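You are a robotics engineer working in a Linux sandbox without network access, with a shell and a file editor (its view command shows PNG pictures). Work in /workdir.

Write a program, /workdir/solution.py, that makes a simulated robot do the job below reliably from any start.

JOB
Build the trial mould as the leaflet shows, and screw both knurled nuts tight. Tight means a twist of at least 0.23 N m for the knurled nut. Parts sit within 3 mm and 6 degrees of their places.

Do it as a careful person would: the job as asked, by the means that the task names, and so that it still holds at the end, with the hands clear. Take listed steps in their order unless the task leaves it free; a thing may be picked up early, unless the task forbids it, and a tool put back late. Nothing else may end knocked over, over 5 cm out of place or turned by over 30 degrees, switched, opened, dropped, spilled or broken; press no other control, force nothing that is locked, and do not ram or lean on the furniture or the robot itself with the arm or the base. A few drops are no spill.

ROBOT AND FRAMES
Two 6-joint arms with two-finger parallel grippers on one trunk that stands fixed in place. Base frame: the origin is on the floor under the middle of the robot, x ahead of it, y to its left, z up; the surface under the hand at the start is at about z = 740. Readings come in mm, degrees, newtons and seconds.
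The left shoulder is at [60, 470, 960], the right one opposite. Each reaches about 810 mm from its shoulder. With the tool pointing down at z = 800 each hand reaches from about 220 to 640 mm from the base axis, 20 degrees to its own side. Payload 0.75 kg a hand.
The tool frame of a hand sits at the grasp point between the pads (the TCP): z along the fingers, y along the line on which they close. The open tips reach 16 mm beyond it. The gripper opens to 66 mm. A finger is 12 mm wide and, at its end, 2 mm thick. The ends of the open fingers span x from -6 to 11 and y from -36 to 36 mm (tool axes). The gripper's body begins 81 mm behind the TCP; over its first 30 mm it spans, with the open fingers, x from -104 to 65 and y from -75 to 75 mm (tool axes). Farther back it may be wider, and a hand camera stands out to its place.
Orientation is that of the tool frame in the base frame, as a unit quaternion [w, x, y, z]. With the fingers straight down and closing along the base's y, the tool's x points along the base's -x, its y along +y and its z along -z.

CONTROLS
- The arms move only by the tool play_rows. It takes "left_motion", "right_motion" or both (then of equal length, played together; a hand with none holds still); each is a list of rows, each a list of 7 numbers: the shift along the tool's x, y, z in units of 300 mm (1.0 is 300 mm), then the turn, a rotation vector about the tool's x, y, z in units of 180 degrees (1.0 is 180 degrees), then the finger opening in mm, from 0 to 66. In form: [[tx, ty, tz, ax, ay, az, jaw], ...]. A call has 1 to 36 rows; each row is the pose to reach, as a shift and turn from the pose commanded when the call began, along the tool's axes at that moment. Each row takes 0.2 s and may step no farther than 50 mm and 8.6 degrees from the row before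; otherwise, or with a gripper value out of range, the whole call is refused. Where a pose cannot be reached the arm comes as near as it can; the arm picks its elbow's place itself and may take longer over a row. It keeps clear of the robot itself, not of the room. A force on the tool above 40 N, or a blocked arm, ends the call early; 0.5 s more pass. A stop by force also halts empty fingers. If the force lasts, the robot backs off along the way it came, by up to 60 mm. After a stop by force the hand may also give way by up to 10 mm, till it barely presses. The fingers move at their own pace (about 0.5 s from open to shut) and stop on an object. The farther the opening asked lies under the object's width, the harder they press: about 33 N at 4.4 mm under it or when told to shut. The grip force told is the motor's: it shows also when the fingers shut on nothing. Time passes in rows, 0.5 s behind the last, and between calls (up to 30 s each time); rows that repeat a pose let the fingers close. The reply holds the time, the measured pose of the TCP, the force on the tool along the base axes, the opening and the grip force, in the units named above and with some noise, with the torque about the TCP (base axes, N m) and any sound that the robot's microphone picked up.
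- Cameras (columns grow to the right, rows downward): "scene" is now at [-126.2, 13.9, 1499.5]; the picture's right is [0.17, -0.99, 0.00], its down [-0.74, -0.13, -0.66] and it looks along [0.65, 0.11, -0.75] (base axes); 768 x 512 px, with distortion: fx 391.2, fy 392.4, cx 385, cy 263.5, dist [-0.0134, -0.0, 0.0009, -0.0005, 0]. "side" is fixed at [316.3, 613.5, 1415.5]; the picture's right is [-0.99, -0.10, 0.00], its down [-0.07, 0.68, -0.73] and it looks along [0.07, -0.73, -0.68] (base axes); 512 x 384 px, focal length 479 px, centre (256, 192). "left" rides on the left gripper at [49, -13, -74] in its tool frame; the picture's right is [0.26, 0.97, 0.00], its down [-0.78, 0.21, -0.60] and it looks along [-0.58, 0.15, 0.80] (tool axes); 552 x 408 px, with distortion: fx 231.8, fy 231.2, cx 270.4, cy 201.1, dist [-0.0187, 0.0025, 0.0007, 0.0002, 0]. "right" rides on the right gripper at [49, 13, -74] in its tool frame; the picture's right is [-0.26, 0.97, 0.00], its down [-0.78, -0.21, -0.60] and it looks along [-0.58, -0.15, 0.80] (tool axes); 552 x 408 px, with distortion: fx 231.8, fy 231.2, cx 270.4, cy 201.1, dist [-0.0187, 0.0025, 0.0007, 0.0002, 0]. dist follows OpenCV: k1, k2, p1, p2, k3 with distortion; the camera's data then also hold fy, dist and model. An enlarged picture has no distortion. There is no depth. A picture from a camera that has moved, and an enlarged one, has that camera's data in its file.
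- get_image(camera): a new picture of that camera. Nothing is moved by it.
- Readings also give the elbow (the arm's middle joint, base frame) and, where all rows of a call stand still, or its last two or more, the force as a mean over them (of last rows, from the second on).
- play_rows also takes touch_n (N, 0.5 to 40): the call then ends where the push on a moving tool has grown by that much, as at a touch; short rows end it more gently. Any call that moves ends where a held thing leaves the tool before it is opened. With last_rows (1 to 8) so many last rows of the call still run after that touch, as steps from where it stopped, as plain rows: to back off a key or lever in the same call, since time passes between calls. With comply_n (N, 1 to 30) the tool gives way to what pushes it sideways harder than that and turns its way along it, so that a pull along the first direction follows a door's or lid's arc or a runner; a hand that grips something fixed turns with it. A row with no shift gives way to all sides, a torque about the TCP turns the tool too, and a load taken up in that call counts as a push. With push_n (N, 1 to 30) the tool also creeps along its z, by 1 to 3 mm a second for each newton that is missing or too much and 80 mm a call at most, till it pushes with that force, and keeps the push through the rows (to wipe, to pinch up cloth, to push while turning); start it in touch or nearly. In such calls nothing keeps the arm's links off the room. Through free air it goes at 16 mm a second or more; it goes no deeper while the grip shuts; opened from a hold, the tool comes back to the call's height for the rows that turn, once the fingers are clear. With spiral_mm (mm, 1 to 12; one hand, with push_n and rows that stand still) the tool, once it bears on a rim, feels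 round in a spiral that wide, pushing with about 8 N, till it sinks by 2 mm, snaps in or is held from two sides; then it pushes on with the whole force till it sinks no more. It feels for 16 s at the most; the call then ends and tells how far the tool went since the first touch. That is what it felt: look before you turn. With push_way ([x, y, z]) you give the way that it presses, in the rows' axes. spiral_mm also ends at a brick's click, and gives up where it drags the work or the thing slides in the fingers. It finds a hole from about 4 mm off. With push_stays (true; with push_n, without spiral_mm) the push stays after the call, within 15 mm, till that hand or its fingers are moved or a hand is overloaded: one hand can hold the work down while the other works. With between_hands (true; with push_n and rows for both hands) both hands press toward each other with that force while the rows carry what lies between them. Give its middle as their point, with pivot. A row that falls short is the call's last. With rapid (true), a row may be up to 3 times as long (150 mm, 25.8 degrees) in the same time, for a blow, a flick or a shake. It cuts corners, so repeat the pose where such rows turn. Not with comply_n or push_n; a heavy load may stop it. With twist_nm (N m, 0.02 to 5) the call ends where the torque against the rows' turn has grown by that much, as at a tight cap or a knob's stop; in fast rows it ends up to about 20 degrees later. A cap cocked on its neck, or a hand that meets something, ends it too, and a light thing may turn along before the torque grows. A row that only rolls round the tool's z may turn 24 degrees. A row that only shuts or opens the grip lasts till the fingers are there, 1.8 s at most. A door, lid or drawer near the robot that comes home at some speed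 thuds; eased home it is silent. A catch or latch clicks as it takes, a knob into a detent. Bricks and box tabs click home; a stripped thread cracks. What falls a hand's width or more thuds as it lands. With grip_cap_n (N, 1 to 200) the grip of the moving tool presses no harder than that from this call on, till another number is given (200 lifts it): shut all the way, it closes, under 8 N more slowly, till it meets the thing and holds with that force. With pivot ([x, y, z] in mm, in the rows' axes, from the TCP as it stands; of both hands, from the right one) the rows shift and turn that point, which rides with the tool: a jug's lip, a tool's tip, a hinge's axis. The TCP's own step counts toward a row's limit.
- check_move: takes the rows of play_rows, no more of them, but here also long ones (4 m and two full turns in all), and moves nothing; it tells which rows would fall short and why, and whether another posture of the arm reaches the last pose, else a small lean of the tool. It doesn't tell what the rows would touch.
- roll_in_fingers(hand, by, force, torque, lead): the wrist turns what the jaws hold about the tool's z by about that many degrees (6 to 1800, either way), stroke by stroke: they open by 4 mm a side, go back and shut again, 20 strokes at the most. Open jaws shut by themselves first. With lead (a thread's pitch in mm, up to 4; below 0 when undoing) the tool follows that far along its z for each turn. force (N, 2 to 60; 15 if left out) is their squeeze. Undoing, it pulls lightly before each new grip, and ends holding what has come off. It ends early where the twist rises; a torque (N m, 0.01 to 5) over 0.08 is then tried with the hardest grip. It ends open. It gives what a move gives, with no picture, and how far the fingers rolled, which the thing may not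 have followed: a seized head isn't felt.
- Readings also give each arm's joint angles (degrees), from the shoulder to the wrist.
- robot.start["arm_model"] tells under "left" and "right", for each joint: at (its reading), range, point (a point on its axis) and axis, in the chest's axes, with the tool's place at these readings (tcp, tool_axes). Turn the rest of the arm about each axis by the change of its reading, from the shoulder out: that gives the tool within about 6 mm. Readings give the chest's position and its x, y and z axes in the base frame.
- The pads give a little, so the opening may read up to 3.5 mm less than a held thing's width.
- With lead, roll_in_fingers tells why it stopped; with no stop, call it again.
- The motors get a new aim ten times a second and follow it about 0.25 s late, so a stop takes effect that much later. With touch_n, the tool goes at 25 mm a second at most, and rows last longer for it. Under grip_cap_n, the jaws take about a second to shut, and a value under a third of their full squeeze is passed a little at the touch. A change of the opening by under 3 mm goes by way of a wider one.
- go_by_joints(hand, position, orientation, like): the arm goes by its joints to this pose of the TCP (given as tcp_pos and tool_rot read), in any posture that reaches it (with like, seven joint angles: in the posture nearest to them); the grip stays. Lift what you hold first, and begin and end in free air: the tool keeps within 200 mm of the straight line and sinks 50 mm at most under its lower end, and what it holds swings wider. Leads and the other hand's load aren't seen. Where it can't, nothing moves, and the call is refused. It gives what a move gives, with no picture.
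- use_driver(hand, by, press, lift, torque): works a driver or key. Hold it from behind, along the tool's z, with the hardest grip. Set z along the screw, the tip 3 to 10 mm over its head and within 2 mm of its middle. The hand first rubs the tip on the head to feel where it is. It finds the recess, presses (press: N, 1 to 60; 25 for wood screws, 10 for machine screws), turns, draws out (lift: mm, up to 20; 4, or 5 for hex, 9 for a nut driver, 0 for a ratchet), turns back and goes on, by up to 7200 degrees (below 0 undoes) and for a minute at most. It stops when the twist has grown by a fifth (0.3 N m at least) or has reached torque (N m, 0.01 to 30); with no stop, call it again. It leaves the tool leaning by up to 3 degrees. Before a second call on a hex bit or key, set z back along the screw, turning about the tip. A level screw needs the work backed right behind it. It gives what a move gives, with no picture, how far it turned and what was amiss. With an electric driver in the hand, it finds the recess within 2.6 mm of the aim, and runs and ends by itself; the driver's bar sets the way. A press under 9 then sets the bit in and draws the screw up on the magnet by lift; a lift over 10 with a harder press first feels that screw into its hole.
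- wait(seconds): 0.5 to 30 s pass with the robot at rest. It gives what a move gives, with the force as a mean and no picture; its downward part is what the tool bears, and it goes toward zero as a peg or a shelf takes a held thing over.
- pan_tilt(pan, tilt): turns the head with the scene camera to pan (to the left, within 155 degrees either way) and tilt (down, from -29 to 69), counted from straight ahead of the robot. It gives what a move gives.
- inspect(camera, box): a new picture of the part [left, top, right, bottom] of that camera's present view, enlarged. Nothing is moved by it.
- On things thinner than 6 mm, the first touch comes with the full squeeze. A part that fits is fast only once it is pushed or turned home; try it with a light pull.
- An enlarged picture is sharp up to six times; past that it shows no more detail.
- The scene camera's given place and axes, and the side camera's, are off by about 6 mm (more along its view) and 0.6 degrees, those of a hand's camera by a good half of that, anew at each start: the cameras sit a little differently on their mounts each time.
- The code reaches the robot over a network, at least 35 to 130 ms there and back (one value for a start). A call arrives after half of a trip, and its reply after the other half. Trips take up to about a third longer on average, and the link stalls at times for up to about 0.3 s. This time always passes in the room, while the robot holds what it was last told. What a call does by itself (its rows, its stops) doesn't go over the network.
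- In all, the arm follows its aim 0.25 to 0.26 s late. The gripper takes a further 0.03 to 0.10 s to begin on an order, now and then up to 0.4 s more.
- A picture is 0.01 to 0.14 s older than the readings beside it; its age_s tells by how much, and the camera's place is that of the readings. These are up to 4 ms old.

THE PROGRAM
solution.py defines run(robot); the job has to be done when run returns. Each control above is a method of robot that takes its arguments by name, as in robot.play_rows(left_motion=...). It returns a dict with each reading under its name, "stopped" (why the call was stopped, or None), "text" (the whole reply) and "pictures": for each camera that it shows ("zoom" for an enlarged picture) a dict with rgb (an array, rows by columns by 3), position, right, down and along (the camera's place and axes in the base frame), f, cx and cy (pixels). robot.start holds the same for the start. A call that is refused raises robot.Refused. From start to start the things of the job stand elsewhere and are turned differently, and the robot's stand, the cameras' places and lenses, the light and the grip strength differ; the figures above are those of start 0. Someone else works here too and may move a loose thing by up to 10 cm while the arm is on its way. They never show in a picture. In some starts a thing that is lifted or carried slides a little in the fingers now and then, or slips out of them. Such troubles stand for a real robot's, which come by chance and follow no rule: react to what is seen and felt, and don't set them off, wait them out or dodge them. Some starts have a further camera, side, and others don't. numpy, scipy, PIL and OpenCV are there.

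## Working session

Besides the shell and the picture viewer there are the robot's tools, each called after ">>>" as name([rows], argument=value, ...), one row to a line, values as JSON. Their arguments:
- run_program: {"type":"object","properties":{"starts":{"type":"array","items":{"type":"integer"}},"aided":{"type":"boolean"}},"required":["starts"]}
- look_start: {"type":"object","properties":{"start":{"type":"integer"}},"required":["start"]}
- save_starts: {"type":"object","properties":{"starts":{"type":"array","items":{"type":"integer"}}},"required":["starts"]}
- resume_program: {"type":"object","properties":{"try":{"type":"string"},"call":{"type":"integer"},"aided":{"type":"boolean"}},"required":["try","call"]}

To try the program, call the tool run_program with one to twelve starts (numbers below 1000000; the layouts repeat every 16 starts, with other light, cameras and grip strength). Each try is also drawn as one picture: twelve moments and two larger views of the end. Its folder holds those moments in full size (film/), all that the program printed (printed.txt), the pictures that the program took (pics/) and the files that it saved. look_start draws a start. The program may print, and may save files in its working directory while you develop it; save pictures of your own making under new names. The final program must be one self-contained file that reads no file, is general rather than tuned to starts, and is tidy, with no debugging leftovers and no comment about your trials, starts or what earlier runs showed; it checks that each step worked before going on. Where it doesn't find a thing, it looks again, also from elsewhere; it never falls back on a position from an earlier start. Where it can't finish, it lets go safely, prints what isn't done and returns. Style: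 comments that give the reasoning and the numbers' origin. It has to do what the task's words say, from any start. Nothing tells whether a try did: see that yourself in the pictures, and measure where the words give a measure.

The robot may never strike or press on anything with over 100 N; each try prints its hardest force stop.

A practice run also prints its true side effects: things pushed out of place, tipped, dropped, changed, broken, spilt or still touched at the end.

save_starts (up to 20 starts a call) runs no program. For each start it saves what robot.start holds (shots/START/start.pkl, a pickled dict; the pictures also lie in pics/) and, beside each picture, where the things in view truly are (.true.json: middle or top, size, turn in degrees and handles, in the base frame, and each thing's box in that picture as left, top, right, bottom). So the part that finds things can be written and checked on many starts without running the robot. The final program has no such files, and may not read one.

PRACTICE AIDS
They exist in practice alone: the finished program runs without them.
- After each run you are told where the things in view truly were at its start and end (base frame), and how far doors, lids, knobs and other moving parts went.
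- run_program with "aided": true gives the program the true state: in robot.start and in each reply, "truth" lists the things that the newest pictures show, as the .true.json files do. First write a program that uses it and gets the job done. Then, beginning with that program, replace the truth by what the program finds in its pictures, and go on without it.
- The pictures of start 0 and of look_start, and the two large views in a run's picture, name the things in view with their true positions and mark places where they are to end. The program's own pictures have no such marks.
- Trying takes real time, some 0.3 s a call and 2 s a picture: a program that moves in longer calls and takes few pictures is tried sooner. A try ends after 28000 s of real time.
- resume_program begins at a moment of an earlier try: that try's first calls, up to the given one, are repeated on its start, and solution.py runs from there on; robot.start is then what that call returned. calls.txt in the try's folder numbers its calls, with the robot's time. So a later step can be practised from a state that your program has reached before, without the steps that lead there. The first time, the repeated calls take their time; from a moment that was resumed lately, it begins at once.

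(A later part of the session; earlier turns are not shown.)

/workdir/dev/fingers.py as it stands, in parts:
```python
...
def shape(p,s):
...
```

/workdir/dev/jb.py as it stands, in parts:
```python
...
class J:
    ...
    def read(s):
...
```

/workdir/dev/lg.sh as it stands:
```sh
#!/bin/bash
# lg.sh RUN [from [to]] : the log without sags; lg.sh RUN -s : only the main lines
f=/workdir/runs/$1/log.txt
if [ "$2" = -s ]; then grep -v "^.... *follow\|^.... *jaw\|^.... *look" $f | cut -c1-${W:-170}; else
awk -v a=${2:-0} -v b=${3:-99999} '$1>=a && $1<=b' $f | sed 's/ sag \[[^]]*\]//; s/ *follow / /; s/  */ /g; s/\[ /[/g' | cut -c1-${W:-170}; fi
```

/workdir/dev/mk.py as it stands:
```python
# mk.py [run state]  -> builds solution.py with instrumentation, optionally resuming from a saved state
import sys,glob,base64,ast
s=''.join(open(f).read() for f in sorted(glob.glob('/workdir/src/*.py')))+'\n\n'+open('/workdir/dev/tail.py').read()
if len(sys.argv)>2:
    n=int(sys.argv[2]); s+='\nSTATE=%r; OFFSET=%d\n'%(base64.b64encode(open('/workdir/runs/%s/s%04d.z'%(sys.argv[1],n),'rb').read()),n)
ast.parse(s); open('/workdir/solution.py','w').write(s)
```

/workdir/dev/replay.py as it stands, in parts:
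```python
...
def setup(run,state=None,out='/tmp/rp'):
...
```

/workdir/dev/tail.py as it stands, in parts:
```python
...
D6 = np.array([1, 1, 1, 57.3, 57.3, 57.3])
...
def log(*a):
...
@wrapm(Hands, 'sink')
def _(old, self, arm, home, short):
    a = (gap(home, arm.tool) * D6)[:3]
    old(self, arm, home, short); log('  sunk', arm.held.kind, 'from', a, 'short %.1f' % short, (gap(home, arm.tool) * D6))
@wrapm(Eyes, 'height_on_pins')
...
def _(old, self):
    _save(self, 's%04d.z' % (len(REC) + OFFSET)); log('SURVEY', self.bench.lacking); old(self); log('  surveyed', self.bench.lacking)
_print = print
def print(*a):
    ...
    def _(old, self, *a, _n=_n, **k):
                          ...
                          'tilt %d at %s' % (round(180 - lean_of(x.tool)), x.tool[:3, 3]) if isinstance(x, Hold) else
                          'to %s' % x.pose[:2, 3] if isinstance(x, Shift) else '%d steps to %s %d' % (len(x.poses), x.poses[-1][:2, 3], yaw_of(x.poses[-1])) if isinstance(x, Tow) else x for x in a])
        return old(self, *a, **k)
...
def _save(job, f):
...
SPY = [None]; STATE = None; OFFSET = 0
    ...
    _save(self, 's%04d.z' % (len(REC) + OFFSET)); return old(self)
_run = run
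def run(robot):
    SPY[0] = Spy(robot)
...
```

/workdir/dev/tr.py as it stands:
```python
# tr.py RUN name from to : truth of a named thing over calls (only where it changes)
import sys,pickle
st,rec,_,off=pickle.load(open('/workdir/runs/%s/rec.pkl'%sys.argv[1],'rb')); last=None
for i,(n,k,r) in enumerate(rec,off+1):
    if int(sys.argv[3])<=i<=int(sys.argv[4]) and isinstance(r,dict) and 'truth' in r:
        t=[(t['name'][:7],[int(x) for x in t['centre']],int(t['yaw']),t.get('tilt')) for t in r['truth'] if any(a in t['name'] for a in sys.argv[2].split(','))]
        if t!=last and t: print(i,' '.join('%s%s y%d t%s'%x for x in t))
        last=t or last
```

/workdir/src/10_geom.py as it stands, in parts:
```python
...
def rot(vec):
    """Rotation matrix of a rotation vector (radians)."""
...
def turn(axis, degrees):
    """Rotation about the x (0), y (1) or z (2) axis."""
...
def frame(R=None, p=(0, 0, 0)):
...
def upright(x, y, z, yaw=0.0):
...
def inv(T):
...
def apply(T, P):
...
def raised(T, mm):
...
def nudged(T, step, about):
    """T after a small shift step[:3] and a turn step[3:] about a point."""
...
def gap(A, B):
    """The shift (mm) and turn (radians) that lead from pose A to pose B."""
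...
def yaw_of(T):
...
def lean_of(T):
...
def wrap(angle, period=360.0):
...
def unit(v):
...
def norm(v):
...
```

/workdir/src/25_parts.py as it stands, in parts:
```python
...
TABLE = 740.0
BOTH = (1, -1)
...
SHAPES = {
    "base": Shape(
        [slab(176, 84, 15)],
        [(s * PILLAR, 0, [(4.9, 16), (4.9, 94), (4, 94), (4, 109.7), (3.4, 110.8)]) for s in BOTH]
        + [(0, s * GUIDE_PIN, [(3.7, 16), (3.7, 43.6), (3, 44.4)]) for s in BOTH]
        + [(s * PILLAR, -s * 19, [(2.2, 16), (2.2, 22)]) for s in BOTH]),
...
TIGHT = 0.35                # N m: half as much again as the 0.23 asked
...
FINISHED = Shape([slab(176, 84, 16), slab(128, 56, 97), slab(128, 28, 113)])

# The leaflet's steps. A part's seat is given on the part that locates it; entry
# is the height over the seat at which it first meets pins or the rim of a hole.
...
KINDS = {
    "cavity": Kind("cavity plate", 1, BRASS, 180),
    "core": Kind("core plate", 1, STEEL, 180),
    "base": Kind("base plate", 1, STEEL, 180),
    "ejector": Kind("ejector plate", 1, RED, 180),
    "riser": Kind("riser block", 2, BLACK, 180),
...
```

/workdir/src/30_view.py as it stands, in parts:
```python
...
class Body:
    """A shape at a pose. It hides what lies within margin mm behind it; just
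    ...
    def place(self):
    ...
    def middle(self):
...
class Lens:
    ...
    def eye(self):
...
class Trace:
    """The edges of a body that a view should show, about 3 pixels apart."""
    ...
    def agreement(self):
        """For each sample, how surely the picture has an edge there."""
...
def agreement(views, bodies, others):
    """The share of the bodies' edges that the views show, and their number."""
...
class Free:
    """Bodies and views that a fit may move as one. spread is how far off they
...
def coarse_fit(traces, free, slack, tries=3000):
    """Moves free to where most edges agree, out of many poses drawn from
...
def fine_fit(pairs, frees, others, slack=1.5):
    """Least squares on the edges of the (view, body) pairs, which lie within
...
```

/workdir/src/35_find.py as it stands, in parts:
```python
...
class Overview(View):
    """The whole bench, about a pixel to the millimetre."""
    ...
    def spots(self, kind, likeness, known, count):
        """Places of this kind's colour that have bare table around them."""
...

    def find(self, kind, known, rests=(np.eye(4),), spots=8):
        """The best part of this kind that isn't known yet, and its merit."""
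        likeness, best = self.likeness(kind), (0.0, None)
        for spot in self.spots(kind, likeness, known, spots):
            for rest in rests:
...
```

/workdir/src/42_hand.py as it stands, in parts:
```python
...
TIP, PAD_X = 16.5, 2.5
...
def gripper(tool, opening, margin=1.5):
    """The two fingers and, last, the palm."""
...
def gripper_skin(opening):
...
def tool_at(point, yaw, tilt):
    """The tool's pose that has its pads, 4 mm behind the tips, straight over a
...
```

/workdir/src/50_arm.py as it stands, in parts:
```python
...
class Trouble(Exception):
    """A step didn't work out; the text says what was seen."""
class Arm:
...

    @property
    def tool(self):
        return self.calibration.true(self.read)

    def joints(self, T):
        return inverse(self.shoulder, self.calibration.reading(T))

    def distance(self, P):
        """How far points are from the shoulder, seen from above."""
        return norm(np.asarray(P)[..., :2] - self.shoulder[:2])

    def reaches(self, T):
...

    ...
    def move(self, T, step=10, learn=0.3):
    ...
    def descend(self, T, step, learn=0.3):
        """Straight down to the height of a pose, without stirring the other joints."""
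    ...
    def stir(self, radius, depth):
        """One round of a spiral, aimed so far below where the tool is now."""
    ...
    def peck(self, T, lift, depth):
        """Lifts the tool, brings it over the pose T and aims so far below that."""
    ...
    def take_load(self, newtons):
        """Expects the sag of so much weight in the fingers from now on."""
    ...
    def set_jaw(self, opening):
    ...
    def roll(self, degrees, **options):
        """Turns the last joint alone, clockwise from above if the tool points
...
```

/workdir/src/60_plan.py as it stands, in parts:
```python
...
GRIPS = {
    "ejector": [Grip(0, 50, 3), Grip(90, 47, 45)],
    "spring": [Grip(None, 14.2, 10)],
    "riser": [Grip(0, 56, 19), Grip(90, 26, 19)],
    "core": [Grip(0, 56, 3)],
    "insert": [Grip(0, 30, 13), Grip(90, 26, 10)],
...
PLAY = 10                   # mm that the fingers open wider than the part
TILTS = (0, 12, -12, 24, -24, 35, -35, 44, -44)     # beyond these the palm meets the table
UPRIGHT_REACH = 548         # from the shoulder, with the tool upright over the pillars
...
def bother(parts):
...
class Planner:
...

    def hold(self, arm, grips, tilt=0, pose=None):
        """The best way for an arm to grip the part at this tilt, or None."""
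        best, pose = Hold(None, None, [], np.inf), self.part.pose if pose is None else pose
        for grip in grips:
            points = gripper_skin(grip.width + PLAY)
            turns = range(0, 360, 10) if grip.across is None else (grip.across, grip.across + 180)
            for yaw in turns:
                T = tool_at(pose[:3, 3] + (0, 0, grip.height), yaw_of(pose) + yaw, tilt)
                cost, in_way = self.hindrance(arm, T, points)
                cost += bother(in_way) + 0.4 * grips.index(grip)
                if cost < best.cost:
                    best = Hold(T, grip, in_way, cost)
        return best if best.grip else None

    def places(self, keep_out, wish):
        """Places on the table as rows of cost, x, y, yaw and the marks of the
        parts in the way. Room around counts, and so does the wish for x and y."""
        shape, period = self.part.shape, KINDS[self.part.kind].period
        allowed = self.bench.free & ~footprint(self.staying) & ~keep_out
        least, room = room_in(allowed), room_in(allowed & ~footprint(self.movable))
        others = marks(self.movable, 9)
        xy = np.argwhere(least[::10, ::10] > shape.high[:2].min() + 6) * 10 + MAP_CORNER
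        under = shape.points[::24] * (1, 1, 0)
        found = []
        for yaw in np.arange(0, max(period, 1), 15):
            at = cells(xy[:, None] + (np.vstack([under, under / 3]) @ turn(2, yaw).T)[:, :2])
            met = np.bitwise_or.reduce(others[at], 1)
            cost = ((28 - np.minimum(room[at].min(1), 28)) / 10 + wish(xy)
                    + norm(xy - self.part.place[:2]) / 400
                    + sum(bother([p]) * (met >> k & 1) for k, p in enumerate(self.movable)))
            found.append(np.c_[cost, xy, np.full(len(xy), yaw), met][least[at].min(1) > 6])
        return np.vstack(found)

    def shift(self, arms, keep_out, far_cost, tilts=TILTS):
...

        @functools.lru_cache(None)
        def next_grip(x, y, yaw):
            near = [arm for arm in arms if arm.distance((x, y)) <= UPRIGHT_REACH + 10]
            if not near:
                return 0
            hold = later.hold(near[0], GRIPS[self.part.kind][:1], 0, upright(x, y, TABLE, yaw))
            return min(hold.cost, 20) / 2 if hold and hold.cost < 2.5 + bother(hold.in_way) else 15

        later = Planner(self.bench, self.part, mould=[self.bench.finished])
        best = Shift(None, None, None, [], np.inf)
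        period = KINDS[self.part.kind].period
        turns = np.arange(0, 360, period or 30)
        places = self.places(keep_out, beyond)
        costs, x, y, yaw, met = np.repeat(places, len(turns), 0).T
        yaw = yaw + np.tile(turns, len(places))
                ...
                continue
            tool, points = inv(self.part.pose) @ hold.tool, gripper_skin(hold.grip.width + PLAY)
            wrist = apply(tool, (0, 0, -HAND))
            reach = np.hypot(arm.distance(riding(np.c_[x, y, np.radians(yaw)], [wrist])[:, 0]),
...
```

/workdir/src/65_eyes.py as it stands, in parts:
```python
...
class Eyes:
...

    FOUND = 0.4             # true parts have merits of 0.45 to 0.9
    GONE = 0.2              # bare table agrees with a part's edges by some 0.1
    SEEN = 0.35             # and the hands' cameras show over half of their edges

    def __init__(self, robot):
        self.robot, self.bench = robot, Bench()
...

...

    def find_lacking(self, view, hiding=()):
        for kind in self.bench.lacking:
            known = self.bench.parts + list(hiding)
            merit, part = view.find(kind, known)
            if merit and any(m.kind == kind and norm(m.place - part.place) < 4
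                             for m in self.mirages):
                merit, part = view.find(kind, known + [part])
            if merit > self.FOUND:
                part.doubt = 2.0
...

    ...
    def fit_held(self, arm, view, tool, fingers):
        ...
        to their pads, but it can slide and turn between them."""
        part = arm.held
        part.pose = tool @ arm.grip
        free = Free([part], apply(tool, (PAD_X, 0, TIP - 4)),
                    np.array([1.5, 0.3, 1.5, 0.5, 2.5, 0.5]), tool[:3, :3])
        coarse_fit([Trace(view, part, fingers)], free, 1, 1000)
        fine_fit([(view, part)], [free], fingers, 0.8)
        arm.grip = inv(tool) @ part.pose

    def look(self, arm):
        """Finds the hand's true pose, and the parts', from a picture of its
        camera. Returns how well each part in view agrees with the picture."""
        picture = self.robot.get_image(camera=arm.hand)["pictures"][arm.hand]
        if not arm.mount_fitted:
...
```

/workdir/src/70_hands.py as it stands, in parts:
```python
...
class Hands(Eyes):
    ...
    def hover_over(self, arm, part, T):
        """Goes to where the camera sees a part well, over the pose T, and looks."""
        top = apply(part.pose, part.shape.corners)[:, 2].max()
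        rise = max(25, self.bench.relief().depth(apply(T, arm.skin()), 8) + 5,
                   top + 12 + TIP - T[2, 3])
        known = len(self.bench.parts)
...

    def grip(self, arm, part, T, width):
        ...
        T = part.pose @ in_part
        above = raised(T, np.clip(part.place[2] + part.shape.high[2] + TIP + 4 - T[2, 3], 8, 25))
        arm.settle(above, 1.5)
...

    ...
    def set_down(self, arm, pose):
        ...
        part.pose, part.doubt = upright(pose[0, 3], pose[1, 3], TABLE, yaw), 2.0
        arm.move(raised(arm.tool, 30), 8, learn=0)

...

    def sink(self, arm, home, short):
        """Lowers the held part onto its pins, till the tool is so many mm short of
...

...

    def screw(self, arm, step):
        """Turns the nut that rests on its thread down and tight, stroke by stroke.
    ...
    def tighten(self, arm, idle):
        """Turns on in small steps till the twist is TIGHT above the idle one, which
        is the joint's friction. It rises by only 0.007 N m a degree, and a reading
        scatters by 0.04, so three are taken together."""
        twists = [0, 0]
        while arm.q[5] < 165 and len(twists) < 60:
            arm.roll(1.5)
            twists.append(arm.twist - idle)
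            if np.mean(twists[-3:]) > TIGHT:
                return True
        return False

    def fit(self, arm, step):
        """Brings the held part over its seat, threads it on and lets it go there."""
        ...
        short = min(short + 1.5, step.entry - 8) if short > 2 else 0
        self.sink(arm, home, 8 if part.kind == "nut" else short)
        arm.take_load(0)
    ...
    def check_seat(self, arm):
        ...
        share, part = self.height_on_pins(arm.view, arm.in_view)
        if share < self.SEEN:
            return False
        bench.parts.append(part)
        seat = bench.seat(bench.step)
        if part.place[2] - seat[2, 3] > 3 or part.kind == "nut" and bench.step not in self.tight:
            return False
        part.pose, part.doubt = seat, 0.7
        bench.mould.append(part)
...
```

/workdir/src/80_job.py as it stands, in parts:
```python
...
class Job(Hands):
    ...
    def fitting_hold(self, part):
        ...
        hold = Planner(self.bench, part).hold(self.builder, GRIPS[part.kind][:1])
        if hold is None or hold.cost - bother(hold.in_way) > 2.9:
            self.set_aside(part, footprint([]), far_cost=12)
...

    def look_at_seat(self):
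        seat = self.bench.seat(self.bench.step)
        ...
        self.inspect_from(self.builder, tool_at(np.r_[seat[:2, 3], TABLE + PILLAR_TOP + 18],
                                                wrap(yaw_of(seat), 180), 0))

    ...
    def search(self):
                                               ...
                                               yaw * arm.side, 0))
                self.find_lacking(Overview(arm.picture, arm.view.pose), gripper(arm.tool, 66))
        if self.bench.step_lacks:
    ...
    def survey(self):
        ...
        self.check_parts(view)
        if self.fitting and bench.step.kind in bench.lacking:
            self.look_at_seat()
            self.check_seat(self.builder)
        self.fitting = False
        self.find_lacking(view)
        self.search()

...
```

```bash
cd /workdir; cat > dev/ed.py <<'E'
def sub(f,a,b):
    s=open(f).read(); assert s.count(a)==1,(f,a,s.count(a)); open(f,'w').write(s.replace(a,b))
def between(f,a,b,new):
    s=open(f).read(); i=s.index(a); j=s.index(b,i) if b else len(s); open(f,'w').write(s[:i]+new+s[j:])
PA,F,G,A,B,P,Y,H,J,T=['/workdir/'+x for x in 'src/25_parts.py src/35_find.py src/42_hand.py src/50_arm.py src/55_bench.py src/60_plan.py src/65_eyes.py src/70_hands.py src/80_job.py dev/tail.py'.split()]
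E
python - <<'E'
import sys; sys.path.insert(0,'dev')
from ed import *
sub(PA,'''# The leaflet's steps.''','''# How a part that has slipped may come to rest, besides upright: turned about its
# x (0) or y (1) axis by so many degrees. The odd angles are for a part that lies
# on both its rims.
FALLS = {
    "spring": [(1, 90)],
    "riser": [(0, 90), (1, 90)],
    "insert": [(0, 90), (1, 90), (1, 180)],
    "bush": [(1, 76), (1, 90), (1, 180)],
    "sprue": [(1, 66), (1, 90), (1, 180)],
    "nut": [(1, 51), (1, 90), (1, 180)],
}


def resting(shape, R):
    """The pose of a shape in the attitude R on level ground, its middle over the origin."""
    return frame(R, np.r_[-(R @ shape.middle)[:2], -(shape.corners @ R[2]).min()])


def rests_of(kind):
    return [np.eye(4)] + [resting(SHAPES[kind], turn(*fall)) for fall in FALLS.get(kind, [])]


# The leaflet's steps.''')
sub(F,'''    @property
    def on_table(self):''','''    @property
    def fallen(self):
        return lean_of(self.pose) > 30

    @property
    def top(self):
        return apply(self.pose, self.shape.corners)[:, 2].max()

    @property
    def on_table(self):''')
# planner
between(P,'    def hold(self, arm, grips','    def places(','''    def hold(self, arm, grips, tilt=0, pose=None):
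        """The best way for an arm to grip the part at this tilt, or None."""
        best, pose = Hold(None, None, [], np.inf), self.part.pose if pose is None else pose
        for grip in grips:
            points, tips = gripper_skin(grip.width + PLAY), apply(pose, (0, 0, grip.height))
            if lean_of(pose) > 30:
                # Tilted pads reach 6 mm below their middle, which is to lie on the part.
                tips = apply(pose, (0, 0, min(grip.height + 4, self.part.shape.high[2] - 5)))
                tips[2] = max(tips[2] - 6, TABLE + 2.5)
            turns = range(0, 360, 10) if grip.across is None else (grip.across, grip.across + 180)
            for x, y, z in (pose[:3, :3] @ turn(2, across)[:, 1] for across in turns):
                if abs(z) > 0.1:
                    continue
                T = tool_at(tips, np.degrees(np.arctan2(-x, y)), tilt)
                cost, in_way = self.hindrance(arm, T, points)
                # Each quarter turn that is left to make counts like two moves.
                cost += (bother(in_way) + 0.4 * grips.index(grip)
                         + lean_of(self.rest_for(pose, T)) / 22)
                if cost < best.cost:
                    best = Hold(T, grip, in_way, cost)
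        return best if best.grip else None

    def rest_for(self, pose, T):
        """The attitude nearest to upright in which the part can be set down after
        a grip at T. Tilting the tool from one limit to the other is a quarter turn."""
        back = -pose[:3, :3].T @ T[:3, 2]
        steep = np.cos(np.radians(91 - max(TILTS)))
        if back[2] > steep:
            return np.eye(4)
        side = rot(np.pi / 2 * unit(np.cross(back, (0, 0, 1)))) if norm(back[:2]) > steep else None
        return resting(self.part.shape, pose[:3, :3] if side is None else side)

''')
between(P,'''        @functools.lru_cache(None)''','''        later = Planner''','''        @functools.lru_cache(None)
        def next_grip(x, y, yaw):
            near = [arm for arm in arms if arm.distance((x, y)) <= UPRIGHT_REACH + 10]
            if not near:
                return 0
            hold = later.hold(near[0], GRIPS[self.part.kind][:1], 0, upright(x, y, TABLE, yaw))
            return min(hold.cost, 20) / 2 if hold and hold.cost < 2.5 + bother(hold.in_way) else 15

        def next_turn(pose):
            holds = (later.hold(arm, GRIPS[self.part.kind], s * max(TILTS), pose)
                     for arm in arms for s in BOTH)
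            return min([15] + [hold.cost for hold in holds if hold])

''')
sub(P,'''            tool, points = inv(self.part.pose) @ hold.tool, gripper_skin(hold.grip.width + PLAY)
''','''            rest = self.rest_for(self.part.pose, hold.tool)
            tool = rest @ inv(self.part.pose) @ hold.tool
            points = gripper_skin(hold.grip.width + PLAY)
''')
sub(P,'''                if cost < best.cost:
                    cost += next_grip(x[i], y[i], yaw[i] % period if period else 0)
                if cost < best.cost:
                    best = Shift(arm, hold, pose, in_way + near, cost)
''','''                if cost < best.cost and lean_of(rest) > 30:
                    cost += next_turn(pose @ rest)
                elif cost < best.cost:
                    cost += next_grip(x[i], y[i], yaw[i] % period if period else 0)
                if cost < best.cost:
                    best = Shift(arm, hold, pose @ rest, in_way + near, cost)
''')
sub(J,"        if hold is None or hold.cost - bother(hold.in_way) > 2.9:","        if part.fallen or hold is None or hold.cost - bother(hold.in_way) > 2.9:")
# hands
sub(H,'''        top = apply(part.pose, part.shape.corners)[:, 2].max()
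''','')
sub(H,"top + 12 + TIP - T[2, 3])","part.top + 12 + TIP - T[2, 3])")
sub(H,"np.clip(part.place[2] + part.shape.high[2] + TIP + 4 - T[2, 3], 8, 25)","np.clip(part.top + TIP + 4 - T[2, 3], 8, 25)")
between(H,'''        part = arm.held
        self.travel(arm, raised(pose, 14)''','''        arm.move(raised(arm.tool, 30), 8''','''        part = arm.held
        self.travel(arm, raised(pose, 20) @ inv(arm.grip))
        # It may have slid in the fingers on the way.
        self.look(arm)
        arm.move(raised(pose, 12) @ inv(arm.grip), 4)
        arm.descend(raised(pose, 4) @ inv(arm.grip), 4)
        arm.take_load(0)
        arm.descend(raised(pose, -1.5) @ inv(arm.grip), 2.5, learn=0)
        miss = gap(pose, arm.tool @ arm.grip)
        self.let_go(arm)
        part.pose, part.doubt = nudged(pose, miss * (1, 1, 0, 0, 0, 1), pose[:3, 3]), 2.0
''')
between(H,'    def sink(','    def screw(','''    def sink(self, arm, seat, short):
        """Lowers the held part onto its pins, till it is so many mm short of its
        seat; with none, till it is felt to rest there.

        The arm yields about 0.7 N a millimetre, so steps of 9 mm press no harder
        than 7 N. A part that stalls on a chamfer is stirred in. One on a flat rim
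        doesn't slide, so it is set down anew, ever farther from the middle.
        """
        def left():
            return (arm.tool @ arm.grip)[2, 3] - seat[2, 3] - short

        misses, rim = 0, np.inf
        while True:
            before = left()
            step = min(9, before + (4 if short == 0 else 0))
            arm.descend(raised(arm.tool, -step), 2.5, learn=0)
            if before - left() < 0.5 * step and left() > 1.8:
                misses, rim = (misses + 1, rim) if left() > rim - 2.5 else (0, left())
                if misses > 24:
                    raise Trouble(f"the {arm.held.name} stuck {left():.1f} mm short")
                if misses % 6 == 1:
                    # Perhaps it has only slid in the fingers, and is home.
                    self.look(arm)
                    rim = left()
                if misses and left() > 1.8:
                    # A sunflower's pattern covers a disc evenly at any count.
                    x, y, _ = turn(2, 137.5 * misses) @ (0.45 * np.sqrt(misses - 1), 0, 0)
                    spot = seat @ upright(x, y, rim + short, 0.4 * np.sin(misses))
                    arm.peck(spot @ inv(arm.grip), 4, 5)
                if left() > max(rim - 2.5, 1.8):
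                    arm.stir(5, 4)
            elif left() <= 1.8:
                return

''')
sub(H,'''self.sink(arm, home, 8 if''','''self.sink(arm, home @ arm.grip, 8 if''')
between(H,'''        is the joint's friction. It rises''','''    def fit(''','''        is the joint's friction. It rises by only 0.007 N m a degree, and a reading
        scatters by 0.04, so three are taken together. A weak grip slips on the
        knurl before that; then 0.05 more than asked will do."""
        twists, most = [0, 0], 0
        while arm.q[5] < 165 and len(twists) < 80 and most < TIGHT:
            arm.roll(1.5)
            twists.append(arm.twist - idle)
            most = max(most, np.mean(twists[-3:]))
        return most > (0.28 if len(twists) == 80 else TIGHT)

''')
sub(H,'''        if share < self.SEEN:
            return False
        bench.parts.append(part)
        seat = bench.seat(bench.step)
        if part.place[2] - seat[2, 3] > 3 or part.kind == "nut" and bench.step not in self.tight:
            return False
''','''        if share < self.SEATED:
            return False
        bench.parts.append(part)
        seat = bench.seat(bench.step)
        # A round part's height shows less well, but it can only stall 14 mm short or more.
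        if (part.place[2] - seat[2, 3] > (3 if KINDS[part.kind].period else 7)
                or part.kind == "nut" and bench.step not in self.tight):
            return False
''')
# eyes
sub(Y,'''    FOUND = 0.4             # true parts have merits of 0.45 to 0.9
''','''    FOUND, SURE = 0.4, 0.6  # true parts have merits of 0.45 to 0.9, other things up to 0.55
''')
sub(Y,'''over half of their edges
''','''over half of their edges
    SEATED = 0.43           # an empty seat has many edges, which agree by up to 0.37
''')
sub(Y,'''    def find_lacking(self, view, hiding=()):
        for kind in self.bench.lacking:
            known = self.bench.parts + list(hiding)
            merit, part = view.find(kind, known)
''','''    def find_lacking(self, view, least, hiding=(), upright_only=False):
        for kind in self.bench.lacking:
            known, rests = self.bench.parts + list(hiding), rests_of(kind)[:1 if upright_only else 9]
            merit, part = view.find(kind, known, rests)
''')
sub(Y,"view.find(kind, known + [part])","view.find(kind, known + [part], rests)")
sub(Y,"if merit > self.FOUND:","if merit > least:")
sub(Y,"        self.find_lacking(view)\n","        self.find_lacking(view, self.FOUND, upright_only=True)\n")
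sub(F,"def find(self, kind, known, rests=(np.eye(4),), spots=8):","def find(self, kind, known, rests):")
sub(F,"self.spots(kind, likeness, known, spots)","self.spots(kind, likeness, known, 8)")
between(Y,'''        part = arm.held
        part.pose = tool @ arm.grip''','    def look(','''        part, best = arm.held, -1
        # A slide is the exception, so it has to show better by 0.06.
        for slide, handicap in ((1.5, 0), (5, 0.06)):
            part.pose = tool @ arm.grip
            free = Free([part], apply(tool, (PAD_X, 0, TIP - 4)),
                        np.array([slide, 0.3, slide, 0.5, 1.7 * slide, 0.5]), tool[:3, :3])
            coarse_fit([Trace(view, part, fingers)], free, 1, 1000)
            fine_fit([(view, part)], [free], fingers, 0.8)
            share = agreement([view], [part], fingers)[0] - handicap
            if share > best:
                best, pose = share, part.pose
        part.pose, arm.grip = pose, inv(tool) @ pose

''')
sub(J,"self.find_lacking(Overview(arm.picture, arm.view.pose), gripper(arm.tool, 66))","self.find_lacking(Overview(arm.picture, arm.view.pose), self.FOUND,\n                                  gripper(arm.tool, 66))")
sub(J,'''        if self.fitting and bench.step.kind in bench.lacking:
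            self.look_at_seat()
            self.check_seat(self.builder)
        self.fitting = False
        self.find_lacking(view)
''','''        self.find_lacking(view, self.SURE)
        for yaw in (0, 40, -40):
            if self.fitting and bench.step and bench.step.kind in bench.lacking:
                self.look_at_seat(yaw)
                self.fitting = not self.check_seat(self.builder)
        self.find_lacking(view, self.FOUND)
''')
sub(J,"def look_at_seat(self):","def look_at_seat(self, yaw=0):")
sub(J,"wrap(yaw_of(seat), 180), 0))","wrap(yaw_of(seat), 180) + yaw, 0))")
sub(T,"""def _(old, self, arm, home, short):
    a = (gap(home, arm.tool) * D6)[:3]
    old(self, arm, home, short); log('  sunk', arm.held.kind, 'from', a, 'short %.1f' % short, (gap(home, arm.tool) * D6))""","""def _(old, self, arm, home, short):
    a = (gap(home, arm.tool @ arm.grip) * D6)[:3]
    old(self, arm, home, short); log('  sunk', arm.held.kind, 'from', a, 'short %.1f' % short, (gap(home, arm.tool @ arm.grip) * D6))""")
sub(T,"'to %s' % x.pose[:2, 3] if","'to %s lean %d>%d' % (x.pose[:2, 3], lean_of(a[0].pose), lean_of(x.pose)) if")
sub(T,"_run = run\n","EXP = None\n_run = run\n")
sub(T,"        else:\n            _run","        elif EXP:\n            EXP(Job(SPY[0]))\n        else:\n            _run")
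E
cat > dev/exp_drop.py <<'E'

def EXP(job):
    job.begin(); job.begin = lambda: job.__dict__.pop('begin')
    rng = np.random.default_rng(int(abs(job.bench.mould[0].place[1])))
    job.bench.finished = Body(FINISHED, job.bench.mould[0].pose)
    for part in [p for p in job.bench.loose if p.kind in FALLS]:
        pl = Planner(job.bench, part)
        hs = [(h.cost, arm.hand, arm, h) for arm in job.arms for t in (0, 12, -12, 24, -24) for h in [pl.hold(arm, GRIPS[part.kind][:1], t)] if h and not h.in_way]
        if not hs: continue
        _, _, arm, h = min(hs, key=lambda x: x[:2])
        try:
            job.pick(arm, part, h)
            T = raised(arm.tool, rng.uniform(25, 60))
            opts = [T @ frame(turn(1, a)) for a in rng.permutation([-40, -25, -10, 10, 25, 40])]
            arm.move(next((P for P in opts if arm.reaches(P)), T))
            arm.set_jaw(66); arm.held = None; arm.take_load(0); job.bench.parts.remove(part)
            arm.move(raised(arm.tool, 30), learn=0)
            log('DROPPED', part.kind, [(t['centre'], t.get('tilt')) for t in arm.reply['truth'] if t['name'] == part.name])
        except Trouble as e:
            log('exp', e); job.clear_hands()
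    job.clear_hands()
    job.survey()
    for p in job.bench.loose: log('BELIEF', p.kind, p.middle, round(lean_of(p.pose)))
    _save(job, 's%04d.z' % len(REC))
E
python dev/mk.py; cat dev/exp_drop.py >> solution.py; sed -n '/^def agreement/,/^class Free/p' src/30_view.py; sed -n '/^def lean_of/,/^def wrap/p;/^def unit/,/^def norm/p' src/10_geom.py
```

```text
def agreement(views, bodies, others):
    """The share of the bodies' edges that the views show, and their number."""
    found = np.concatenate([[]] + [Trace(v, b, others).agreement()
                                   for v in views for b in bodies])
    return (found.mean() if len(found) else 0.0), len(found)


class Free:
def lean_of(T):
    return np.degrees(np.arccos(np.clip(T[2, 2], -1, 1)))


def wrap(angle, period=360.0):
def unit(v):
    v = np.asarray(v, float)
    return v / (np.linalg.norm(v, axis=-1, keepdims=True) + 1e-12)


def norm(v):
```

>>> run_program(starts=[1,4,12], aided=true)

```text
start 1: the program ran to its end; ended at 251 s after 138 calls; force stops 0; side effects: none; picture: runs/024_start1/film.png
truly, at the start (base frame, mm): mould base plate middle [510.0, 38.0, 796.0], turned -72.0 degrees; ejector plate middle [323.0, 302.0, 770.0], turned 130.0 degrees; core plate middle [427.0, 258.0, 749.0], turned -98.0 degrees; cavity plate middle [533.0, 228.0, 750.0], turned -77.0 degrees; riser block middle [335.0, 182.0, 756.0], turned -68.0 degrees; return spring middle [292.0, -154.0, 750.0], turned -139.0 degrees; copper insert middle [395.0, -85.0, 750.0], turned -109.0 degrees; guide bush middle [599.0, -209.0, 753.0], turned 84.0 degrees; riser block middle [332.0, -217.0, 756.0], turned 30.0 degrees; return spring middle [388.0, 94.0, 750.0], turned 145.0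 degrees; copper insert middle [484.0, -192.0, 750.0], turned -46.0 degrees; guide bush middle [281.0, 73.0, 753.0], turned 140.0 degrees; sprue bush middle [345.0, 63.0, 755.0], turned -110.0 degrees; locating ring middle [294.0, -57.0, 745.0], turned 23.0 degrees; knurled nut middle [463.0, -91.0, 748.0], turned -7.0 degrees; knurled nut middle [336.0, 9.0, 748.0], turned 16.0 degrees
truly, at the end (base frame, mm): mould base plate middle [510.0, 38.0, 796.0], turned -72.0 degrees; ejector plate middle [323.0, 302.0, 770.0], turned 130.0 degrees; core plate middle [427.0, 258.0, 749.0], turned -98.0 degrees; cavity plate middle [533.0, 228.0, 750.0], turned -77.0 degrees; riser block middle [330.0, 190.0, 756.0], turned -59.0 degrees; return spring middle [437.0, -54.0, 750.0], turned -124.0 degrees; copper insert middle [443.0, 24.0, 753.0], turned 79.0 degrees; guide bush middle [541.0, -193.0, 753.0], turned 61.0 degrees; riser block middle [335.0, -218.0, 753.0], turned 30.0 degrees; return spring middle [423.0, 75.0, 747.0], turned -159.0 degrees; copper insert middle [482.0, -196.0, 750.0], turned -48.0 degrees; guide bush middle [317.0, 5.0, 753.0], turned -86.0 degrees; sprue bush middle [349.0, 58.0, 755.0], turned -110.0 degrees; locating ring middle [294.0, -57.0, 745.0], turned 23.0 degrees; knurled nut middle [405.0, -151.0, 754.0], turned 21.0 degrees; knurled nut middle [379.0, -51.0, 748.0], turned 49.0 degrees
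AttributeError("Can't get local object 'EXP.<locals>.<lambda>'")
138 calls 16 pics cpu 27

start 4: the program ran to its end; ended at 212 s after 122 calls; force stops 0; side effects: none; picture: runs/024_start4/film.png
truly, at the start (base frame, mm): mould base plate middle [490.0, 25.0, 796.0], turned -90.0 degrees; ejector plate middle [288.0, 217.0, 770.0], turned 49.0 degrees; core plate middle [426.0, 198.0, 749.0], turned -71.0 degrees; cavity plate middle [530.0, 195.0, 750.0], turned -95.0 degrees; riser block middle [326.0, -215.0, 756.0], turned 79.0 degrees; return spring middle [305.0, -155.0, 750.0], turned 24.0 degrees; copper insert middle [321.0, -45.0, 750.0], turned 51.0 degrees; guide bush middle [383.0, 64.0, 753.0], turned 99.0 degrees; riser block middle [328.0, 116.0, 756.0], turned -101.0 degrees; return spring middle [379.0, -71.0, 750.0], turned -45.0 degrees; copper insert middle [278.0, 54.0, 750.0], turned 14.0 degrees; guide bush middle [308.0, -269.0, 753.0], turned 122.0 degrees; sprue bush middle [566.0, 17.0, 755.0], turned -16.0 degrees; locating ring middle [476.0, -230.0, 745.0], turned 76.0 degrees; knurled nut middle [537.0, -145.0, 748.0], turned -47.0 degrees; knurled nut middle [481.0, -104.0, 748.0], turned -11.0 degrees
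truly, at the end (base frame, mm): mould base plate middle [490.0, 25.0, 796.0], turned -90.0 degrees; ejector plate middle [283.0, 221.0, 770.0], turned 42.0 degrees; core plate middle [426.0, 198.0, 749.0], turned -71.0 degrees; cavity plate middle [530.0, 195.0, 750.0], turned -95.0 degrees; riser block middle [354.0, -85.0, 756.0], turned 97.0 degrees; return spring middle [356.0, -111.0, 747.0], turned -149.0 degrees; copper insert middle [392.0, 34.0, 750.0], turned 51.0 degrees; guide bush middle [378.0, 73.0, 751.0], turned 70.0 degrees; riser block middle [298.0, 178.0, 761.0], turned -48.0 degrees; return spring middle [385.0, -61.0, 750.0], turned -45.0 degrees; copper insert middle [307.0, 52.0, 753.0], turned -68.0 degrees; guide bush middle [395.0, -195.0, 753.0], turned 143.0 degrees; sprue bush middle [566.0, 17.0, 755.0], turned -16.0 degrees; locating ring middle [476.0, -230.0, 745.0], turned 76.0 degrees; knurled nut middle [563.0, -113.0, 754.0], turned -6.0 degrees; knurled nut middle [426.0, -183.0, 754.0], turned -26.0 degrees
AttributeError("Can't get local object 'EXP.<locals>.<lambda>'")
122 calls 15 pics cpu 18

start 12: the program ran to its end; ended at 207 s after 118 calls; force stops 0; side effects: tm ejector on the floor; picture: runs/024_start12/film.png
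truly, at the start (base frame, mm): mould base plate middle [518.0, -19.0, 796.0], turned -82.0 degrees; ejector plate middle [317.0, 193.0, 770.0], turned 95.0 degrees; core plate middle [414.0, 158.0, 749.0], turned -86.0 degrees; cavity plate middle [539.0, 172.0, 750.0], turned -98.0 degrees; riser block middle [395.0, 32.0, 756.0], turned 10.0 degrees; return spring middle [335.0, -186.0, 750.0], turned -10.0 degrees; copper insert middle [483.0, -199.0, 750.0], turned 23.0 degrees; guide bush middle [322.0, -74.0, 753.0], turned -118.0 degrees; riser block middle [312.0, 112.0, 756.0], turned 93.0 degrees; return spring middle [341.0, -21.0, 750.0], turned -95.0 degrees; copper insert middle [441.0, -141.0, 750.0], turned -95.0 degrees; guide bush middle [389.0, -266.0, 753.0], turned -77.0 degrees; sprue bush middle [320.0, 27.0, 755.0], turned 132.0 degrees; locating ring middle [321.0, -242.0, 745.0], turned 108.0 degrees; knurled nut middle [551.0, -175.0, 748.0], turned 69.0 degrees; knurled nut middle [457.0, -260.0, 748.0], turned -100.0 degrees
truly, at the end (base frame, mm): 
AttributeError("Can't get local object 'EXP.<locals>.<lambda>'")
118 calls 16 pics cpu 26
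```

```bash
cd /workdir; for s in 1 4 12; do echo == $s; W=110 dev/lg.sh 024_start$s -s | grep "DROPP\|find\|exp\|STOP\|surveyed" | sed 's/\.0//g'; done; python dev/tr.py 024_start12 eject 0 200 | tail -5; ls runs/024_start1/pics | tail -4
```

```text
== 1
  19 DROPPED riser [([330, 190, 756], 0), ([332, -217, 756], 0)]
  31 DROPPED riser [([330, 190, 756], 0), ([335, -218, 753], 90)]
  40 DROPPED insert [([395, -85, 750], 0), ([482, -196, 750], 0)]
  50 DROPPED insert [([443, 24, 753], 90), ([482, -196, 750], 0)]
  62 DROPPED nut [([463, -91, 748], 0), ([379, -51, 748], 180)]
  74 DROPPED nut [([418, -146, 754], 90), ([379, -51, 748], 180)]
  87 DROPPED bush [([599, -209, 753], 0), ([317, 5, 753], 180)]
 101 DROPPED bush [([541, -193, 753], 180), ([317, 5, 753], 180)]
 113 DROPPED spring [([292, -154, 750], 0), ([423, 75, 747], 90)]
 125 DROPPED spring [([437, -54, 750], 0), ([423, 75, 747], 90)]
 137 DROPPED sprue [([349, 58, 755], 0)]
== 4
  19 DROPPED riser [([326, -215, 756], 0), ([298, 178, 761], 86)]
  31 DROPPED riser [([349, -89, 753], 90), ([298, 178, 761], 86)]
  44 DROPPED insert [([321, -45, 750], 0), ([307, 52, 753], 90)]
  60 DROPPED insert [([392, 34, 750], 0), ([307, 52, 753], 90)]
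  72 DROPPED nut [([537, -145, 748], 0), ([417, -181, 754], 90)]
  82 DROPPED nut [([563, -113, 754], 90), ([417, -181, 754], 90)]
  93 DROPPED bush [([382, 66, 753], 0), ([395, -195, 753], 180)]
 106 DROPPED bush [([378, 73, 751], 75), ([395, -195, 753], 180)]
 109 exp not where it was: riser, riser, insert, insert, nut, nut, bush, bush, spring
 121 DROPPED spring [([356, -111, 747], 90), ([385, -61, 750], 0)]
== 12
  19 DROPPED riser [([482, 53, 769], 90), ([312, 112, 756], 0)]
  29 DROPPED riser [([482, 53, 769], 90), ([302, 167, 756], 180)]
  41 DROPPED insert [([402, -234, 750], 180), ([441, -141, 750], 0)]
  51 DROPPED insert [([402, -234, 750], 180), ([438, -206, 753], 90)]
  62 DROPPED nut [([551, -175, 748], 0), ([560, -321, 754], 90)]
  71 DROPPED nut [([584, -65, 754], 90), ([560, -321, 754], 90)]
  73 exp not where it was: riser, riser, insert, insert, nut, nut, bush
  86 DROPPED bush [([295, -120, 753], 180), ([377, -281, 753], 0)]
  97 DROPPED spring []
 106 DROPPED spring []
 117 DROPPED sprue []
1 ejector[317, 193, 770] y95 t0
28 ejector[331, 331, 567] y-46 t126
29 ejector[-118, 393, 32] y-44 t112
30 ejector[-137, 404, 35] y-84 t90
142_right.json
142_right.png
156_left.json
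156_left.png
```

```bash
cd /workdir; cat dev/replay.py; sed -i 's/job.begin(); job.begin = .*/job.begin()/; s/^    job.survey()/    _save(job, "s%04d.z" % len(REC)); return/' dev/exp_drop.py
```

```text
# replay.py run [state]: runs the present sources on a run's recorded replies, in /tmp/rp
import sys,os,pickle,glob,base64
def setup(run,state=None,out='/tmp/rp'):
    os.makedirs(out,exist_ok=True); os.chdir(out)
    for f in glob.glob('v*.jpg'): os.remove(f)
    g={'__name__':'sol'}
    for f in sorted(glob.glob('/workdir/src/*.py'))+['/workdir/dev/tail.py']: exec(compile(open(f).read(),f,'exec'),g)
    start,rec,*more=pickle.load(open('/workdir/runs/%s/rec.pkl'%run,'rb')); st,off=more or (None,0)
    if state is not None: rec=rec[state-off:]; off=state; st=base64.b64encode(open('/workdir/runs/%s/s%04d.z'%(run,state),'rb').read())
    g['STATE'],g['OFFSET']=st,off
    class R:
        class Refused(Exception): pass
        def __getattr__(s,name):
            def call(**k):
                if not rec or rec[0][0]!=name: raise RuntimeError('replay ends: wanted %s, have %s'%(name,rec[0][0] if rec else None))
                r=rec.pop(0)[2]
                if isinstance(r,str): raise s.Refused(r)
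                return r
            return call
    r=R(); r.start=start; return g,r
def job(run,state):
    g,r=setup(run,state); g['SPY'][0]=g['Spy'](r); return g,g['_load'](base64.b64decode(g['STATE']))
if __name__=='__main__':
    g,r=setup(sys.argv[1],int(sys.argv[2]) if len(sys.argv)>2 else None); g['run'](r)
```

```bash
cd /workdir; cat > dev/rp_exp.py <<'E'
import sys,shutil,glob; sys.path.insert(0,'/workdir/dev'); import replay
g,r=replay.setup(sys.argv[1],out='/tmp/rp'+sys.argv[1]); exec(open('/workdir/dev/exp_drop.py').read(),g); g['run'](r)
for f in glob.glob('s0*.z'): shutil.copy(f,'/workdir/runs/'+sys.argv[1]); print(f)
E
python dev/rp_exp.py 024_start1 & python dev/rp_exp.py 024_start4; wait
python - <<'E'
import sys; sys.path.insert(0,'dev')
from ed import *
sub(T,"_save(self, 's%04d.z' % (len(REC) + OFFSET)); log('SURVEY', self.bench.lacking); old(self); log('  surveyed', self.bench.lacking)","""_save(self, 's%04d.z' % (len(REC) + OFFSET)); log('SURVEY', self.bench.lacking); before = list(self.bench.parts); old(self)
    truth = [t for n, k, r in REC[-8:] if isinstance(r, dict) for t in r.get('truth', [])]
    def near(p):
        t = min((t for t in truth[::-1] if t['name'] == p.name), key=lambda t: norm(p.middle - t['centre']), default=None)
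        return '%s lean %d/%s off %.0f' % (p.kind, lean_of(p.pose), t and t.get('tilt'), norm(p.middle - t['centre']) if t else -1)
    log('  surveyed', self.bench.lacking, [near(p) for p in self.bench.parts if p not in before])""")
E
python dev/mk.py 024_start1 138
```

```text
122 calls 15 pics cpu 18
s0122.z
138 calls 16 pics cpu 24
s0138.z
```

>>> resume_program(try="024_start1", call=138, aided=true)

```text
start 1: the program ran to its end; ended at 332 s after 38 calls; force stops 0; side effects: none; picture: runs/025_start1/film.png
truly, at the start (base frame, mm): mould base plate middle [510.0, 38.0, 796.0], turned -72.0 degrees; ejector plate middle [323.0, 302.0, 770.0], turned 130.0 degrees; core plate middle [427.0, 258.0, 749.0], turned -98.0 degrees; cavity plate middle [533.0, 228.0, 750.0], turned -77.0 degrees; riser block middle [335.0, 182.0, 756.0], turned -68.0 degrees; return spring middle [292.0, -154.0, 750.0], turned -139.0 degrees; copper insert middle [395.0, -85.0, 750.0], turned -109.0 degrees; guide bush middle [599.0, -209.0, 753.0], turned 84.0 degrees; riser block middle [332.0, -217.0, 756.0], turned 30.0 degrees; return spring middle [388.0, 94.0, 750.0], turned 145.0 degrees; copper insert middle [484.0, -192.0, 750.0], turned -46.0 degrees; guide bush middle [281.0, 73.0, 753.0], turned 140.0 degrees; sprue bush middle [345.0, 63.0, 755.0], turned -110.0 degrees; locating ring middle [294.0, -57.0, 745.0], turned 23.0 degrees; knurled nut middle [463.0, -91.0, 748.0], turned -7.0 degrees; knurled nut middle [336.0, 9.0, 748.0], turned 16.0 degrees
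truly, at the end (base frame, mm): mould base plate middle [510.0, 38.0, 796.0], turned -72.0 degrees; ejector plate middle [323.0, 302.0, 770.0], turned 130.0 degrees; core plate middle [327.0, 93.0, 749.0], turned 15.0 degrees; cavity plate middle [533.0, 228.0, 750.0], turned -77.0 degrees; riser block middle [330.0, 190.0, 756.0], turned -59.0 degrees; return spring middle [437.0, -54.0, 750.0], turned -124.0 degrees; copper insert middle [443.0, 24.0, 753.0], turned 79.0 degrees; guide bush middle [541.0, -193.0, 753.0], turned 61.0 degrees; riser block middle [335.0, -218.0, 753.0], turned 30.0 degrees; return spring middle [423.0, 75.0, 747.0], turned -159.0 degrees; copper insert middle [482.0, -196.0, 750.0], turned -48.0 degrees; guide bush middle [317.0, 5.0, 753.0], turned -86.0 degrees; sprue bush middle [287.0, 224.0, 755.0], turned -170.0 degrees; locating ring middle [294.0, -57.0, 745.0], turned 23.0 degrees; knurled nut middle [405.0, -151.0, 754.0], turned 21.0 degrees; knurled nut middle [379.0, -51.0, 748.0], turned 49.0 degrees
Looking again: there is no way to move the copper insert.
Looking again: there is no way to move the copper insert.
Looking again: there is no way to move the copper insert.
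Looking again: there is no way to move the copper insert.
Looking again: there is no way to move the copper insert.
Not fitted: ejector plate, return spring, return spring, riser block, riser block, core plate, copper insert, 
38 calls 14 pics cpu 39
```

```bash
cd /workdir; W=400 dev/lg.sh 025_start1 -s | head -24; ls runs/025_start1/pics | head -4; python - <<'E'
import cv2,glob
f=sorted(glob.glob('/workdir/runs/025_start1/pics/*zoom*.png'))[:2]
a,b=[cv2.imread(x) for x in f]; print(a.shape)
cv2.imwrite('/tmp/a.png',cv2.resize(cv2.hconcat([a[120:,330:],b[120:,:420]]),None,fx=1.3,fy=1.3,interpolation=cv2.INTER_CUBIC))
E
```

```text
 138 SURVEY ['riser', 'riser', 'insert', 'insert', 'nut', 'nut', 'bush', 'bush', 'spring', 'spring', 'sprue']
 140   find riser 0.77 [334.1 185.  740. ] 0
 140   find riser 0.87 [ 328.5 -231.5  753. ] 90
 140   find insert 0.78 [451.   28.7 753. ] 90
 140   find insert 0.76 [ 489.2 -200.3  759.5] 180
 140   find nut 0.63 [ 408.6 -148.3  753.9] 90
 140   find nut 0.81 [380.7 -55.9 740. ] 0
 140   find bush 0.86 [ 496.2 -587.7  751.9] 90
 140   find bush 0.73 [322.5  -0.  765.7] 180
 140   find spring 0.78 [443.  -58.5 740. ] 0
 140   find spring 0.66 [423.6  78.9 747.1] 90
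 140   find sprue 0.64 [354.8  53.4 740. ] 0
 140   surveyed [] ['riser lean 0/0 off 6', 'riser lean 90/90 off 9', 'insert lean 90/90 off 7', 'insert lean 179/0 off 8', 'nut lean 90/90 off 8', 'nut lean 0/180 off 5', 'bush lean 90/180 off 410', 'bush lean 180/180 off 7', 'spring lean 0/0 off 8', 'spring lean 90/90 off 7', 'sprue lean 0/0 off 7']
 140 CARRY sprue to [290. 220.] lean 0>0
 140 PICK left sprue tilt 0 at [356.7  51.8 775. ]
 154 CARRY core to [330.  90.] lean 0>0
 154 PICK left core tilt 0 at [430.  250.8 759.5]
 167 PRINT Looking again: there is no way to move the copper insert.
 167 SURVEY []
 170   surveyed [] []
 170 PRINT Looking again: there is no way to move the copper insert.
 170 SURVEY []
 172   surveyed [] []
 172 PRINT Looking again: there is no way to move the copper insert.
169_zoom.json
169_zoom.png
170_zoom.json
170_zoom.png
(512, 768, 3)
```

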